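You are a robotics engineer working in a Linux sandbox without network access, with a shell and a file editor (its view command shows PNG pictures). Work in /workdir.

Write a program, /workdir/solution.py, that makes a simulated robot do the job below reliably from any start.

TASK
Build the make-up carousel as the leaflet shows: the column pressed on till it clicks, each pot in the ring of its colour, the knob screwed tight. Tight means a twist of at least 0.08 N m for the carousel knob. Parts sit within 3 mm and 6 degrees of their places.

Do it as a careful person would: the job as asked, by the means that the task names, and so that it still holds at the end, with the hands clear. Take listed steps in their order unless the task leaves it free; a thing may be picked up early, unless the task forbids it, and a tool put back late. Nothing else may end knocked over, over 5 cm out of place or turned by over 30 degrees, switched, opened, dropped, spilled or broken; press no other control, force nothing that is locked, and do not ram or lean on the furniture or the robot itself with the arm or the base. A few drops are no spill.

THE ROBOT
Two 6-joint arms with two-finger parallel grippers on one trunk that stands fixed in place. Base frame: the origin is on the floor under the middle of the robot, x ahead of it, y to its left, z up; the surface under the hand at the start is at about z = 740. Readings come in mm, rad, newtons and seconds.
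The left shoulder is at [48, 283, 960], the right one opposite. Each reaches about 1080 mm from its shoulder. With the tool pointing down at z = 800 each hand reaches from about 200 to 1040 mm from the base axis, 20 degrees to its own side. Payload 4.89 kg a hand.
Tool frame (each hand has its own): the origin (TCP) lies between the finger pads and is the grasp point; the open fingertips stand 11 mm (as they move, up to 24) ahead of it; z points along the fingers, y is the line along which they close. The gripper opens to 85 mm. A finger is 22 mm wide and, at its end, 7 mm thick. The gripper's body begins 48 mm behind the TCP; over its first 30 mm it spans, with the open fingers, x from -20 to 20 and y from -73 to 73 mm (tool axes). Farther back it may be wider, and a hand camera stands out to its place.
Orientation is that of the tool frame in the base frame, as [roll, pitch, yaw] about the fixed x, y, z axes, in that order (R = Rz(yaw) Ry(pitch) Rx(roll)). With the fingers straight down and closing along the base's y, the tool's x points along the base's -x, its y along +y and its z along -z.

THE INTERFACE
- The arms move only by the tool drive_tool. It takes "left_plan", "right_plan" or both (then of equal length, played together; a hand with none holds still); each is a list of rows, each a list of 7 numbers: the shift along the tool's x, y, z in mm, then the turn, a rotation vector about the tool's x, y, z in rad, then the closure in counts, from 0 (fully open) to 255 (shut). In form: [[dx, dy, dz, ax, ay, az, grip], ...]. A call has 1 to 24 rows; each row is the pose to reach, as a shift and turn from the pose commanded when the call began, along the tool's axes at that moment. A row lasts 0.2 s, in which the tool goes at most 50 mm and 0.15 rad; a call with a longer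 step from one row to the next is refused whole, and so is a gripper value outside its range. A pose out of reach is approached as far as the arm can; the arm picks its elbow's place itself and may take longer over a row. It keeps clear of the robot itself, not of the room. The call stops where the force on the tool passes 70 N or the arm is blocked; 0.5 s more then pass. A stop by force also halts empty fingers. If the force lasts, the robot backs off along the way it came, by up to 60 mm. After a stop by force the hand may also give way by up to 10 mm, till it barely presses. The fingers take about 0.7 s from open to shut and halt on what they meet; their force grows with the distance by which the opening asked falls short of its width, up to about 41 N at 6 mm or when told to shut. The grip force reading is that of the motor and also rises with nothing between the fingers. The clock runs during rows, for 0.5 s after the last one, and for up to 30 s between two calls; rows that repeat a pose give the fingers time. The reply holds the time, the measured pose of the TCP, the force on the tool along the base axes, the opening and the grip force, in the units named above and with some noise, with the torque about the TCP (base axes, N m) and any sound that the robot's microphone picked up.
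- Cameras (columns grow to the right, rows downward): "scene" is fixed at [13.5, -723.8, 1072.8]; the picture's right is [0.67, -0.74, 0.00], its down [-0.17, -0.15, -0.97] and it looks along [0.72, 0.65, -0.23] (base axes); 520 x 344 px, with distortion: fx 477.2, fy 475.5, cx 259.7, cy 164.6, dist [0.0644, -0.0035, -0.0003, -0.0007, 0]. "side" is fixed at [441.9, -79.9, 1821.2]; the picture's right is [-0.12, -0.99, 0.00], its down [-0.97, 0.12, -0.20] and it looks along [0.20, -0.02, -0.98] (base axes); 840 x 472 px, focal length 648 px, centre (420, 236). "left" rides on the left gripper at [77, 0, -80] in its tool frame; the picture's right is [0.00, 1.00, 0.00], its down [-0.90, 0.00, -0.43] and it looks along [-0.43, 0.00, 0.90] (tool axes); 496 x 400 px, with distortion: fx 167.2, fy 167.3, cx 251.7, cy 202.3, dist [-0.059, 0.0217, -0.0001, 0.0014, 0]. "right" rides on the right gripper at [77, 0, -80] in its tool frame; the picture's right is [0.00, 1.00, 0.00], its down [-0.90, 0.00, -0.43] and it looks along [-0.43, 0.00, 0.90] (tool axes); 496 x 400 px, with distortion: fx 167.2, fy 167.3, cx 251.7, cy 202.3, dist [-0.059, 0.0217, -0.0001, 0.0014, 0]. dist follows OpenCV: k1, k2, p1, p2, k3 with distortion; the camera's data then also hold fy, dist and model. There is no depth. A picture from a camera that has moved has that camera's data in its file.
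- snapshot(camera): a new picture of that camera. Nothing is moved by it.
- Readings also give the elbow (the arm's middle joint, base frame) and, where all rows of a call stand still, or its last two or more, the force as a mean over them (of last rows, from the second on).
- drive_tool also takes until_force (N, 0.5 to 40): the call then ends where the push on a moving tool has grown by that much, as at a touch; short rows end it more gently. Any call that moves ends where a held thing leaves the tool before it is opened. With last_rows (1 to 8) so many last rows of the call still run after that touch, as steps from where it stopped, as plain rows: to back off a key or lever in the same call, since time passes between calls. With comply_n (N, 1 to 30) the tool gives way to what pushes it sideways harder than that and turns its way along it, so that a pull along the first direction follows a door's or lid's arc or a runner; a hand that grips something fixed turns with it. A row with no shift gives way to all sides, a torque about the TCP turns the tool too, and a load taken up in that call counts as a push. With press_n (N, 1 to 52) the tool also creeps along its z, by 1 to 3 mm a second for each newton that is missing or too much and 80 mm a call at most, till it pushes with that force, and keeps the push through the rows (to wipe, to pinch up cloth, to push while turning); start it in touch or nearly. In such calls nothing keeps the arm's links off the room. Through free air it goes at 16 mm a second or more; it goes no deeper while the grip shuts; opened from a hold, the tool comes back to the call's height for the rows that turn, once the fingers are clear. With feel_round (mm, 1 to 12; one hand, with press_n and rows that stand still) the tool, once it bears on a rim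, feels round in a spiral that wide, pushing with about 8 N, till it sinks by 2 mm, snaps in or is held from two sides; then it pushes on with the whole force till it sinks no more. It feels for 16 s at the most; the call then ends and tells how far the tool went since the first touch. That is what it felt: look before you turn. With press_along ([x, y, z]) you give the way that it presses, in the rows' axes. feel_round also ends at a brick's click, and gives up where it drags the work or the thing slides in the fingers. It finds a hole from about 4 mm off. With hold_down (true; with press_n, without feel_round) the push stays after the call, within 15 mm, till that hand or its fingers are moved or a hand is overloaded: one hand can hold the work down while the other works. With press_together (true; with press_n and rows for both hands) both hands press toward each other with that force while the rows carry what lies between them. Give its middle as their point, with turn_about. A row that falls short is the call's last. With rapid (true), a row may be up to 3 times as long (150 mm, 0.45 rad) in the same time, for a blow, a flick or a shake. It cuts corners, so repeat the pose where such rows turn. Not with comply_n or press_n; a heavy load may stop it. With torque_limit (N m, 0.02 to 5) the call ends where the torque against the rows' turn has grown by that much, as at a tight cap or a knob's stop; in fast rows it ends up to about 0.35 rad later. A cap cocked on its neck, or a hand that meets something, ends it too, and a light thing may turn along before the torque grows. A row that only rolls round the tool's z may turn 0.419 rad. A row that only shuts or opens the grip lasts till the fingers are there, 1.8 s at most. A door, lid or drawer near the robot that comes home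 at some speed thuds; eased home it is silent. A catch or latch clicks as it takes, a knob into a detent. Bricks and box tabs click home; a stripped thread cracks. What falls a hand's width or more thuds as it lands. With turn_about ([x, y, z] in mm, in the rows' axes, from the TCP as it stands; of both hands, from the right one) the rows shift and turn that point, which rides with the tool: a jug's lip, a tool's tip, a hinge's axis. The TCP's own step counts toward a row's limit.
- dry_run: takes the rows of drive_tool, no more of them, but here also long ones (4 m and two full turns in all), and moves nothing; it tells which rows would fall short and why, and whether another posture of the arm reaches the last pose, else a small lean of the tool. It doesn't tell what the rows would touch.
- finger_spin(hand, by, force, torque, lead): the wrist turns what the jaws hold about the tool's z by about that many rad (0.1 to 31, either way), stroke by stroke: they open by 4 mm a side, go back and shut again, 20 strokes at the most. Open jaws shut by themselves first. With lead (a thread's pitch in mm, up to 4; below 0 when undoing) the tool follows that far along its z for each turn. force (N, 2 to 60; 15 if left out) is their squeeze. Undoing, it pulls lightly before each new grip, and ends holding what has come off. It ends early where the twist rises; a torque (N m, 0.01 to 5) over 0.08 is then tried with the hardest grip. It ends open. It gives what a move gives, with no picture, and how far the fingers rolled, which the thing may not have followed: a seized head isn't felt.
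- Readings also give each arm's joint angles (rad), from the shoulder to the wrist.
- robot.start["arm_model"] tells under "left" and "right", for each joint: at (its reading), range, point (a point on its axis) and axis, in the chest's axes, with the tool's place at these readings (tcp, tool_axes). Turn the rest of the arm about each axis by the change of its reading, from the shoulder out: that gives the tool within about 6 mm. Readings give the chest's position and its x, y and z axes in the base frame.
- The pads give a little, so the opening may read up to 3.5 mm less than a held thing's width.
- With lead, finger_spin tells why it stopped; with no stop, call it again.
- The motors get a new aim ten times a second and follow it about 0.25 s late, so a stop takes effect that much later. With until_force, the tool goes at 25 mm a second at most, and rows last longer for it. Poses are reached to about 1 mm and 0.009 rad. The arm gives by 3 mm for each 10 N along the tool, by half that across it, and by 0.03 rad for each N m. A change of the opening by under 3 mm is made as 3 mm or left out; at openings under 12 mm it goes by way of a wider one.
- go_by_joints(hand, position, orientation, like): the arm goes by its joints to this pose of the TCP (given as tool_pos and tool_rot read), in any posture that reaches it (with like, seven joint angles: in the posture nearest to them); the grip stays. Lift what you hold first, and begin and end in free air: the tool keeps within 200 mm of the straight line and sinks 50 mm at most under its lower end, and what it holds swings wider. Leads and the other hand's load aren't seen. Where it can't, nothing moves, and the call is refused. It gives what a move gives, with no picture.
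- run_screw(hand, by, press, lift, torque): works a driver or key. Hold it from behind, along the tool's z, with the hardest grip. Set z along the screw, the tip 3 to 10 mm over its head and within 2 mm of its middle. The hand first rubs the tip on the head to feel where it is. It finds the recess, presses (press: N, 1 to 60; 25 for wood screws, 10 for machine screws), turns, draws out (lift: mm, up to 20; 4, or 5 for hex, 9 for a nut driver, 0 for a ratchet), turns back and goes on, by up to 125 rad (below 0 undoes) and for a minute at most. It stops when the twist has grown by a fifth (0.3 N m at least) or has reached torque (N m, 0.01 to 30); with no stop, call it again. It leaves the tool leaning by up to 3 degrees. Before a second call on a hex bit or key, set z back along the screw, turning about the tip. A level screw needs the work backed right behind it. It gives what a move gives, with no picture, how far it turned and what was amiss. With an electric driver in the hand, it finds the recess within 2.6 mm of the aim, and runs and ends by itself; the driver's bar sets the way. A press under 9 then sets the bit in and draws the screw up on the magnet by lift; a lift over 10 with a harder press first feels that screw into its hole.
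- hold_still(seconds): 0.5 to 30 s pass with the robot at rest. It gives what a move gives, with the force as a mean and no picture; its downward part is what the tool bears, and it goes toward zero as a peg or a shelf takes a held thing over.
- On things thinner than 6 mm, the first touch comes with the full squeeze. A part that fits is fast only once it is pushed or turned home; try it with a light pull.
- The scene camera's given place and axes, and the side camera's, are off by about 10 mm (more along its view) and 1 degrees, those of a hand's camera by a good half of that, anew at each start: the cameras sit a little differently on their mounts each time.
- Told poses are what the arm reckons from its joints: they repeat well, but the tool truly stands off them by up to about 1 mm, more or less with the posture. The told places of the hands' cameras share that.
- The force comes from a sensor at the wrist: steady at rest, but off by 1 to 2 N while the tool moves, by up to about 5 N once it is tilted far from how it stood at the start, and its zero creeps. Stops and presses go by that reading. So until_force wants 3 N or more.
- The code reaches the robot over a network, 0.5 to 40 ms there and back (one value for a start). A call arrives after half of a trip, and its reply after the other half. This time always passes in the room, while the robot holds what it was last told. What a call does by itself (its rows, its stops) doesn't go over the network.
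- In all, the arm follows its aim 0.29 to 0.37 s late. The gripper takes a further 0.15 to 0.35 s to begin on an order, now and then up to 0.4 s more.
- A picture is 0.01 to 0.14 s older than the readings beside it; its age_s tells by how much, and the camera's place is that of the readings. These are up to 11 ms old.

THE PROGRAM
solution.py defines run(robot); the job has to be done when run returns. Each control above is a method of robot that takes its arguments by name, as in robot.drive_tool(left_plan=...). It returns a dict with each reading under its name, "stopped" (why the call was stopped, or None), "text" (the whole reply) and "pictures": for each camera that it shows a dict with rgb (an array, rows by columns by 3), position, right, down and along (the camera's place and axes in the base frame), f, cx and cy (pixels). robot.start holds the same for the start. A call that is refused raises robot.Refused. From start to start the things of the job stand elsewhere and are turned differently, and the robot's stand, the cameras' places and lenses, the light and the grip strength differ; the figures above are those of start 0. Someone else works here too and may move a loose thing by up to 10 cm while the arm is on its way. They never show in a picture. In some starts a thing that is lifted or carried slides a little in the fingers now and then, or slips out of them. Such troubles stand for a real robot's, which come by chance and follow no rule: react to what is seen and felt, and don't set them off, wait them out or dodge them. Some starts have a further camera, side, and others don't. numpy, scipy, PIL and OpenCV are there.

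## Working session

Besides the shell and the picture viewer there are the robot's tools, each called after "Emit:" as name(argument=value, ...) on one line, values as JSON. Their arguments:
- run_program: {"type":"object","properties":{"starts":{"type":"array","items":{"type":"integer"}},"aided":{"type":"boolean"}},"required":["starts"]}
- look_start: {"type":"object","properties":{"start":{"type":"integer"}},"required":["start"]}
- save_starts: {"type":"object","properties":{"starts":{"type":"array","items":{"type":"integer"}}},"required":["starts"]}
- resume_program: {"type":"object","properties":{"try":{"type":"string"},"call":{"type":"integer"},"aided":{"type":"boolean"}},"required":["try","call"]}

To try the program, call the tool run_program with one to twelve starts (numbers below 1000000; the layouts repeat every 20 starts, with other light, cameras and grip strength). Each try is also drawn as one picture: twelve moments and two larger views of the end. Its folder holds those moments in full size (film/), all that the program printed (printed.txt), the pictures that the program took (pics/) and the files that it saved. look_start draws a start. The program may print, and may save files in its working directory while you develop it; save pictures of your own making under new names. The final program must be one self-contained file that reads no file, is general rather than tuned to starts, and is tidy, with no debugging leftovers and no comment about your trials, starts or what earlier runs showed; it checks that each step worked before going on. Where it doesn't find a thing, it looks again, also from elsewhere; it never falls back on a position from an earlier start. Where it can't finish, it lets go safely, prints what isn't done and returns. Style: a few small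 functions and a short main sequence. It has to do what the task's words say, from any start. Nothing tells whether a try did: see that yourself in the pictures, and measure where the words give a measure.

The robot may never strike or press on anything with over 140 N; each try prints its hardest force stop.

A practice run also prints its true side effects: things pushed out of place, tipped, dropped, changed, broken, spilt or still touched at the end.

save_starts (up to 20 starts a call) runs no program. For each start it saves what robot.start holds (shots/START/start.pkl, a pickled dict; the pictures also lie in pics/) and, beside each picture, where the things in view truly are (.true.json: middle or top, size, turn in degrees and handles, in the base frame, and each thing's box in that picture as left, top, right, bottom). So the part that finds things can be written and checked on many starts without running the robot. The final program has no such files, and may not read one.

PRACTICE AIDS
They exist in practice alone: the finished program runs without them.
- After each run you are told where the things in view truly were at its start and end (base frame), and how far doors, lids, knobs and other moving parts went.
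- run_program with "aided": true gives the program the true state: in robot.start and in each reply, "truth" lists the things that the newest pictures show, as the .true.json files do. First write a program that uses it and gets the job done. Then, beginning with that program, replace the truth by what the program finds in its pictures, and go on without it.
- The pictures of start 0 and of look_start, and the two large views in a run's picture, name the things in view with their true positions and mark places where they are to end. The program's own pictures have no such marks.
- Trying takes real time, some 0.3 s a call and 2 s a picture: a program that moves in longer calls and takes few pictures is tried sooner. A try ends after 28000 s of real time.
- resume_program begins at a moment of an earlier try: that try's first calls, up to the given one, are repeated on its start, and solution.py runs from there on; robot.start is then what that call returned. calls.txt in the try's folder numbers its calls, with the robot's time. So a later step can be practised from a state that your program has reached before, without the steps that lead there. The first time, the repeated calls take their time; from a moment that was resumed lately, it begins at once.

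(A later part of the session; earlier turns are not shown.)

View /workdir/va.png

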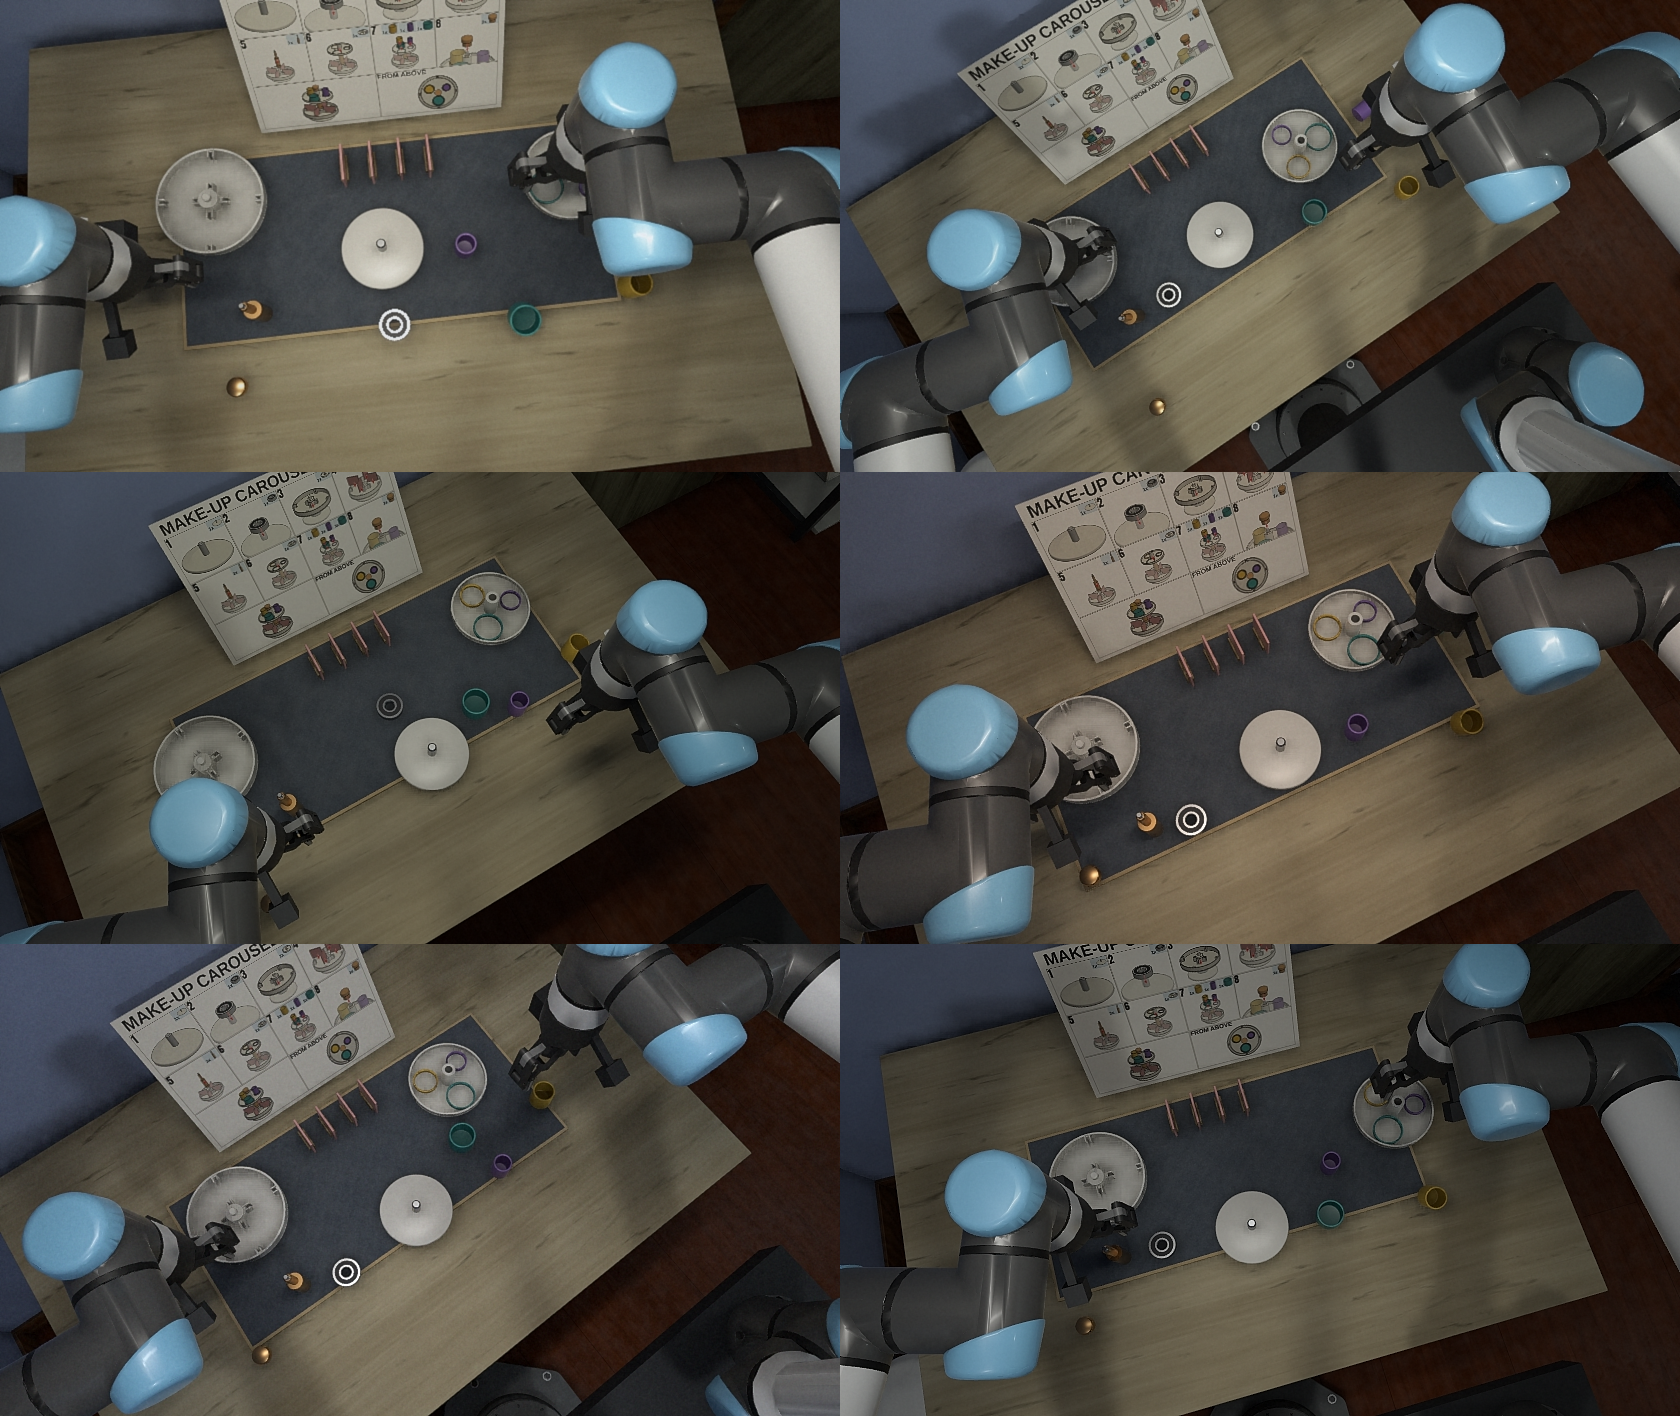

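View /workdir/vb.png

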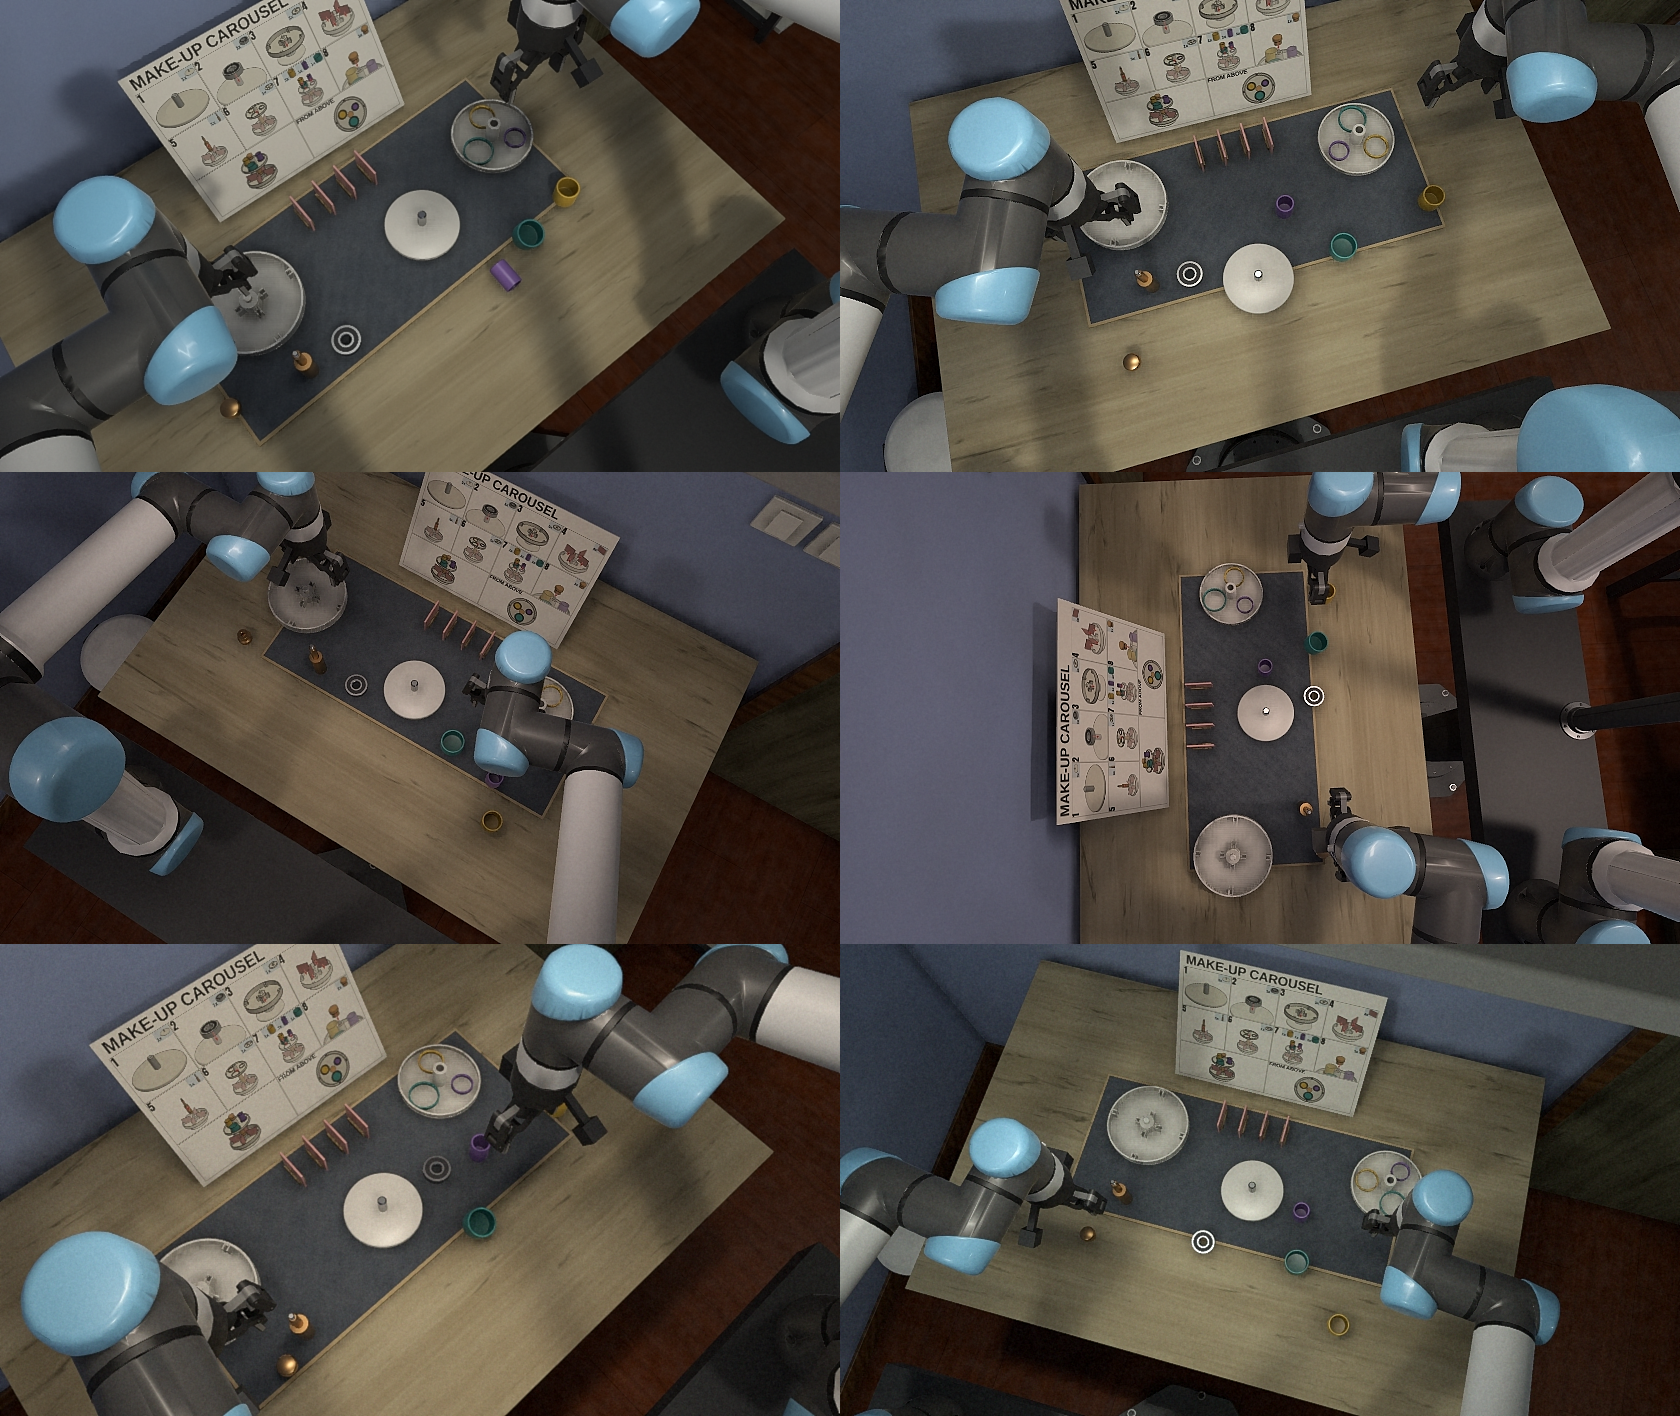

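```bash
cd /workdir; mkdir -p dev; cat > dev/base0.py <<'E'
import numpy as np, pickle, time
from scipy.spatial.transform import Rotation as Rot
DOWN=np.diag([-1.,1,-1])
def rz(a): return Rot.from_euler('z',a).as_matrix()
def down(yaw=0,tilt=0): return rz(yaw)@DOWN@Rot.from_euler('y',tilt).as_matrix()
class Hand:
    def __init__(s,robot,name):
        s.robot,s.name=robot,name; s.grip=0; s.take(robot.start)
    def take(s,r):
        s.r=r; s.p=np.array(r[s.name+'_tool_pos'],float); s.R=Rot.from_euler('xyz',r[s.name+'_tool_rot']).as_matrix()
        s.F=np.array(r[s.name+'_contact_force']); s.opening=r[s.name+'_opening']
        return r
    def go(s,p=None,R=None,grip=None,step=45,turn=0.14,hold=1,**kw):
        p=s.p if p is None else np.array(p,float); R=s.R if R is None else R
        if grip is not None: s.grip=grip
        while True:
            d=s.R.T@(p-s.p); w=Rot.from_matrix(s.R.T@R).as_rotvec()
            n=max(1,int(np.ceil(max(np.linalg.norm(d)/step,np.linalg.norm(w)/turn))))
            rows=[[*(d*k/n),*(w*k/n),s.grip] for k in range(1,n+1)]
            rows+= [rows[-1]]*hold
            r=s.take(s.robot.drive_tool(**{s.name+'_plan':[[float(v) for v in x] for x in rows[:24]]},**kw))
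            if n<=24 or r['stopped']: return r
    def snap(s):
        return s.take(s.robot.snapshot(camera=s.name))['pictures'][s.name]
E
cat dev/base0.py > solution.py; cat >> solution.py <<'E'
def run(robot):
    T={}
    print(robot.start['truth'])
    L,Rr=Hand(robot,'left'),Hand(robot,'right')
    def look(h,pt,dist,yaw=0,tilt=0):
        R=down(yaw,tilt)
        along=R@np.array([-0.43,0,0.903]); cam=np.array(pt)-along*dist
        t=time.time()
        r=h.go(cam-R@np.array([77,0,-80.]),R)
        print('go',time.time()-t,r['stopped'],list(r['pictures']),r['text'])
        t=time.time()
        h.snap(); print('snap',time.time()-t)
    look(L,(756,238,770),200)
    look(L,(756,238,770),170,0.7)
    look(L,(756,238,770),200,0,0.44)
    L.go((560,165,1000),down())
    look(L,(560,165,850),190)
    look(L,(560,165,830),210,0,-0.6)
    L.go((450,212,950),down())
    look(L,(448,212,760),140)
    look(L,(448,212,760),170,0,-0.5)
    L.go((500,400,1000),down())
    look(Rr,(736,-364,770),180)
    look(Rr,(790,-60,770),170)
    look(Rr,(790,-60,770),170,1.3)
    look(Rr,(645,-39,770),170)
    look(Rr,(517,-46,760),140)
    look(Rr,(600,-174,770),170)
    Rr.go((700,-60,950),down())
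    look(Rr,(970,-60,873),250,0,-0.5)
E
```

```text
(no output)
```

Emit:
run_program(starts=[0], aided=true)

```text
start 0: the program crashed; ended at 2 s after 2 calls; force stops 0; side effects: none; picture: runs/002_start0/film.png
truly, at the start (base frame, mm): carousel foot middle [645.0, -39.0, 774.0], turned 16.0 degrees; bearing ring middle [517.0, -46.0, 755.0], turned -87.0 degrees; large carousel tray middle [756.0, 238.0, 771.0], turned -94.0 degrees; tray divider middle [790.0, 12.0, 771.0], turned 0.0 degrees; tray divider middle [790.0, -36.0, 771.0], turned 0.0 degrees; tray divider middle [790.0, -84.0, 771.0], turned 0.0 degrees; tray divider middle [790.0, -132.0, 771.0], turned 0.0 degrees; small carousel tray middle [736.0, -364.0, 773.0], turned -156.0 degrees; teal brush pot middle [503.0, -254.0, 762.0], turned 121.0 degrees; purple brush pot middle [630.0, -174.0, 772.0], turned -93.0 degrees; yellow brush pot middle [538.0, -440.0, 764.0], turned 99.0 degrees; carousel column middle [560.0, 165.0, 817.0], turned -90.0 degrees; carousel knob middle [448.0, 212.0, 755.0], turned 122.0 degrees; carousel parts board middle [675.0, -60.0, 750.0], turned -90.0 degrees; carousel leaflet middle [970.0, -60.0, 873.0], turned -90.0 degrees
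truly, at the end (base frame, mm): carousel foot middle [645.0, -39.0, 774.0], turned 16.0 degrees; bearing ring middle [517.0, -46.0, 755.0], turned -87.0 degrees; large carousel tray middle [756.0, 238.0, 771.0], turned -94.0 degrees; tray divider middle [790.0, 12.0, 771.0], turned 0.0 degrees; tray divider middle [790.0, -36.0, 771.0], turned 0.0 degrees; tray divider middle [790.0, -84.0, 771.0], turned 0.0 degrees; tray divider middle [790.0, -132.0, 771.0], turned 0.0 degrees; small carousel tray middle [736.0, -364.0, 773.0], turned -156.0 degrees; teal brush pot middle [503.0, -254.0, 762.0], turned 121.0 degrees; purple brush pot middle [630.0, -174.0, 772.0], turned -93.0 degrees; yellow brush pot middle [538.0, -440.0, 764.0], turned 99.0 degrees; carousel column middle [560.0, 165.0, 817.0], turned -90.0 degrees; carousel knob middle [448.0, 212.0, 755.0], turned 122.0 degrees; carousel parts board middle [675.0, -60.0, 750.0], turned -90.0 degrees; carousel leaflet middle [970.0, -60.0, 873.0], turned -90.0 degrees
pot', 'centre': [630.0, -174.0, 772.0], 'size': [34.0, 34.0, 48.0], 'yaw': -93.0, 'tilt': 0, 'foot_top_z': [748.0, 796.0]}, {'name': 'yellow brush pot', 'centre': [538.0, -440.0, 764.0], 'size': [42.0, 42.0, 40.0], 'yaw': 99.0, 'tilt': 13, 'foot_top_z': [739.0, 789.0]}, {'name': 'carousel column', 'centre': [560.0, 165.0, 817.0], 'size': [28.0, 28.0, 138.0], 'yaw': -90.0, 'tilt': 0, 'foot_top_z': [748.0, 886.0]}, {'name': 'carousel knob', 'centre': [448.0, 212.0, 755.0], 'size': [32.0, 32.0, 31.0], 'yaw': 122.0, 'tilt': 0, 'foot_top_z': [740.0, 771.0]}, {'name': 'carousel parts board', 'centre': [675.0, -60.0, 750.0], 'size': [720.0, 320.0, 20.0], 'yaw': -90.0, 'tilt': 0, 'foot_top_z': [740.0, 760.0]}, {'name': 'carousel leaflet', 'centre': [970.0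, -60.0, 873.0], 'size': [420.0, 193.0, 265.0], 'yaw': -90.0, 'tilt': 0, 'foot_top_z': [740.0, 1005.0]}]
go 1.4579215049743652 None [] time_s: 1.8
left_tool_pos: [747.0, 237.8, 870.6]
left_tool_rot: [3.142, -0.002, 3.142]
left_contact_force: [-0.1, -0.6, -0.7]
left_wrist_torque: [0.07, -0.01, 0.0]
left_opening: 85.1
left_grip_force: 0.1
left_joint angles: [0.07, 0.641, 0.0, 1.429, 2.068, 1.571, 0.07]
left_elbow: [313.0, 395.2, 1301.0]
right_tool_pos: [659.7, -288.2, 1012.7]
right_tool_rot: [-3.141, 0.0, 3.141]
right_contact_force: [0.6, -0.2, 0.2]
right_wrist_torque: [0.02, 0.11, -0.01]
right_opening: 85.1
right_grip_force: 0.1
right_joint angles: [-0.003, 0.295, 0.0, 1.566, 1.861, 1.571, -0.003]
right_elbow: [183.9, -413.2, 1367.0]
left joints allow a turn about the tool's z of: [3.142, -2.967]
chest position: [0.2, -0.0, 960.1]
chest axes: [[1.0, -0.0001, 0.0], [0.0001, 1.0, 0.0], [0.0, 0.0, 1.0]]
Traceback (most recent call last):
  File "solution.py", line 37, in run
    look(L,(756,238,770),200)
    ~~~~^^^^^^^^^^^^^^^^^^^^^
  File "solution.py", line 36, in look
    h.snap(); print('snap',time.time()-t)
    ~~~~~~^^
  File "solution.py", line 24, in snap
    return s.take(s.robot.snapshot(camera=s.name))['pictures'][s.name]
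           ~~~~~~^^^^^^^^^^^^^^^^^^^^^^^^^^^^^^^^^
  File "solution.py", line 10, in take
    s.r=r; s.p=np.array(r[s.name+'_tool_pos'],float); s.R=Rot.from_euler('xyz',r[s.name+'_tool_rot']).as_matrix()
                        ~^^^^^^^^^^^^^^^^^^^^
KeyError: 'left_tool_pos'
```

```bash
cd /workdir; python3 - <<'E'
for f in ('solution.py','dev/base0.py'):
    s=open(f).read()
    s=s.replace("return s.take(s.robot.snapshot(camera=s.name))['pictures'][s.name]","r=s.robot.snapshot(camera=s.name); s.last=r; return r['pictures'][s.name]")
    s=s.replace("print(robot.start['truth'])","")
    s=s.replace("list(r['pictures']),r['text'])","list(r['pictures']),h.p)")
    s=s.replace("print('snap',time.time()-t)","print('snap',time.time()-t,list(h.last),h.last['text'])")
    open(f,'w').write(s)
E
```

```text
(no output)
```

Emit:
run_program(starts=[0], aided=true)

```text
start 0: the program ran to its end; ended at 37 s after 32 calls; force stops 0; side effects: none; picture: runs/003_start0/film.png
truly, at the start (base frame, mm): carousel foot middle [645.0, -39.0, 774.0], turned 16.0 degrees; bearing ring middle [517.0, -46.0, 755.0], turned -87.0 degrees; large carousel tray middle [756.0, 238.0, 771.0], turned -94.0 degrees; tray divider middle [790.0, 12.0, 771.0], turned 0.0 degrees; tray divider middle [790.0, -36.0, 771.0], turned 0.0 degrees; tray divider middle [790.0, -84.0, 771.0], turned 0.0 degrees; tray divider middle [790.0, -132.0, 771.0], turned 0.0 degrees; small carousel tray middle [736.0, -364.0, 773.0], turned -156.0 degrees; teal brush pot middle [503.0, -254.0, 762.0], turned 121.0 degrees; purple brush pot middle [630.0, -174.0, 772.0], turned -93.0 degrees; yellow brush pot middle [538.0, -440.0, 764.0], turned 99.0 degrees; carousel column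 middle [560.0, 165.0, 817.0], turned -90.0 degrees; carousel knob middle [448.0, 212.0, 755.0], turned 122.0 degrees; carousel parts board middle [675.0, -60.0, 750.0], turned -90.0 degrees; carousel leaflet middle [970.0, -60.0, 873.0], turned -90.0 degrees
truly, at the end (base frame, mm): carousel foot middle [645.0, -39.0, 774.0], turned 16.0 degrees; bearing ring middle [517.0, -46.0, 755.0], turned -87.0 degrees; large carousel tray middle [756.0, 238.0, 771.0], turned -94.0 degrees; tray divider middle [790.0, 12.0, 771.0], turned 0.0 degrees; tray divider middle [790.0, -36.0, 771.0], turned 0.0 degrees; tray divider middle [790.0, -84.0, 771.0], turned 0.0 degrees; tray divider middle [790.0, -132.0, 771.0], turned 0.0 degrees; small carousel tray middle [736.0, -364.0, 773.0], turned -156.0 degrees; teal brush pot middle [503.0, -254.0, 762.0], turned 121.0 degrees; purple brush pot middle [630.0, -174.0, 772.0], turned -93.0 degrees; yellow brush pot middle [538.0, -440.0, 764.0], turned 99.0 degrees; carousel column middle [560.0, 165.0, 817.0], turned -90.0 degrees; carousel knob middle [448.0, 212.0, 755.0], turned 122.0 degrees; carousel leaflet middle [970.0, -60.0, 873.0], turned -90.0 degrees; carousel parts board middle [675.0, -60.0, 750.0], turned -90.0 degrees
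go 1.2498083114624023 None [] [747.  237.8 870.6]
snap 0.417283296585083 ['stopped', 'text', 'taken', 'truth', 'pictures'] taken
go 1.1981418132781982 None [] [758.9 240.5 843.6]
snap 0.38616204261779785 ['stopped', 'text', 'taken', 'truth', 'pictures'] taken
go 1.3566358089447021 None [] [790.7 238.6 865. ]
snap 0.5214028358459473 ['stopped', 'text', 'taken', 'truth', 'pictures'] taken
go 0.678170919418335 None [] [555.4 164.7 941.8]
snap 0.45773935317993164 ['stopped', 'text', 'taken', 'truth', 'pictures'] taken
go 1.0138237476348877 None [] [487.1 164.9 912.6]
snap 0.5862312316894531 ['stopped', 'text', 'taken', 'truth', 'pictures'] taken
go 1.036400556564331 None [] [465.4 212.4 806.8]
snap 0.47495293617248535 ['stopped', 'text', 'taken', 'truth', 'pictures'] taken
go 0.9331412315368652 None [] [416.  211.4 826.2]
snap 0.5410127639770508 ['stopped', 'text', 'taken', 'truth', 'pictures'] taken
go 1.1157901287078857 None [] [ 735.1 -364.3  852.3]
snap 0.4138822555541992 ['stopped', 'text', 'taken', 'truth', 'pictures'] taken
go 2.021172046661377 None [] [794.8 -60.5 843.8]
snap 0.5472254753112793 ['stopped', 'text', 'taken', 'truth', 'pictures'] taken
go 2.2752296924591064 None [] [790.5 -56.  844. ]
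snap 0.44971466064453125 ['stopped', 'text', 'taken', 'truth', 'pictures'] taken
go 1.9210782051086426 None [] [648.9 -39.1 842.3]
snap 0.5375418663024902 ['stopped', 'text', 'taken', 'truth', 'pictures'] taken
go 1.0336685180664062 None [] [533.6 -45.2 807.1]
snap 0.43268561363220215 ['stopped', 'text', 'taken', 'truth', 'pictures'] taken
go 1.1968226432800293 None [] [ 603.1 -175.2  843.6]
snap 0.42448997497558594 ['stopped', 'text', 'taken', 'truth', 'pictures'] taken
go 1.1192784309387207 None [] [873.7 -60.8 986.1]
snap 0.5677947998046875 ['stopped', 'text', 'taken', 'truth', 'pictures'] taken
```

```bash
cd /workdir; ls runs/003_start0 runs/003_start0/pics; cat runs/003_start0/calls.txt | head -8; cat > dev/mont.py <<'E'
import sys
from PIL import Image, ImageDraw
# usage: mont.py out cols scale crop(l,t,r,b or -) files...
out,cols,scale,crop=sys.argv[1],int(sys.argv[2]),float(sys.argv[3]),sys.argv[4]
ims=[]
for f in sys.argv[5:]:
    im=Image.open(f).convert('RGB')
    if crop!='-': im=im.crop(tuple(map(int,crop.split(','))))
    im=im.resize((int(im.width*scale),int(im.height*scale)),Image.BICUBIC)
    ImageDraw.Draw(im).text((3,3),'/'.join(f.split('/')[-3:]).replace('pics/',''),fill=(255,255,0))
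    ims.append(im)
w=max(i.width for i in ims);h=max(i.height for i in ims)
W=Image.new('RGB',(w*min(cols,len(ims)),h*((len(ims)+cols-1)//cols)))
for k,i in enumerate(ims): W.paste(i,((k%cols)*w,(k//cols)*h))
W.save(out)
E
F=(runs/003_start0/pics/*.png); echo ${F[@]}
```

```text
runs/003_start0:
calls.txt
film
film.png
pics
printed.txt
solution.py

runs/003_start0/pics:
000_left.json
000_left.png
000_right.json
000_right.png
000_scene.json
000_scene.png
000_side.json
000_side.png
002_left.json
002_left.png
004_left.json
004_left.png
007_left.json
007_left.png
010_left.json
010_left.png
013_left.json
013_left.png
016_left.json
016_left.png
019_left.json
019_left.png
022_right.json
022_right.png
025_right.json
025_right.png
027_right.json
027_right.png
030_right.json
030_right.png
032_right.json
032_right.png
034_right.json
034_right.png
038_right.json
038_right.png
1 1.8 s drive_tool
2 1.9 s snapshot
3 3.7 s drive_tool
4 3.8 s snapshot
5 5.8 s drive_tool
6 5.8 s snapshot
7 8.0 s drive_tool
8 9.3 s drive_tool
runs/003_start0/pics/000_left.png runs/003_start0/pics/000_right.png runs/003_start0/pics/000_scene.png runs/003_start0/pics/000_side.png runs/003_start0/pics/002_left.png runs/003_start0/pics/004_left.png runs/003_start0/pics/007_left.png runs/003_start0/pics/010_left.png runs/003_start0/pics/013_left.png runs/003_start0/pics/016_left.png runs/003_start0/pics/019_left.png runs/003_start0/pics/022_right.png runs/003_start0/pics/025_right.png runs/003_start0/pics/027_right.png runs/003_start0/pics/030_right.png runs/003_start0/pics/032_right.png runs/003_start0/pics/034_right.png runs/003_start0/pics/038_right.png
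```

```bash
cd /workdir; P=runs/003_start0/pics; python3 dev/mont.py va.png 2 2 - $P/004_left.png $P/007_left.png $P/010_left.png $P/013_left.png;  python3 dev/mont.py vb.png 2 2 - $P/022_right.png $P/025_right.png $P/027_right.png $P/030_right.png; python3 dev/mont.py vc.png 3 3 148,100,348,300 $P/016_left.png $P/019_left.png $P/032_right.png $P/034_right.png $P/010_left.png $P/013_left.png;
```

```text
(no output)
```

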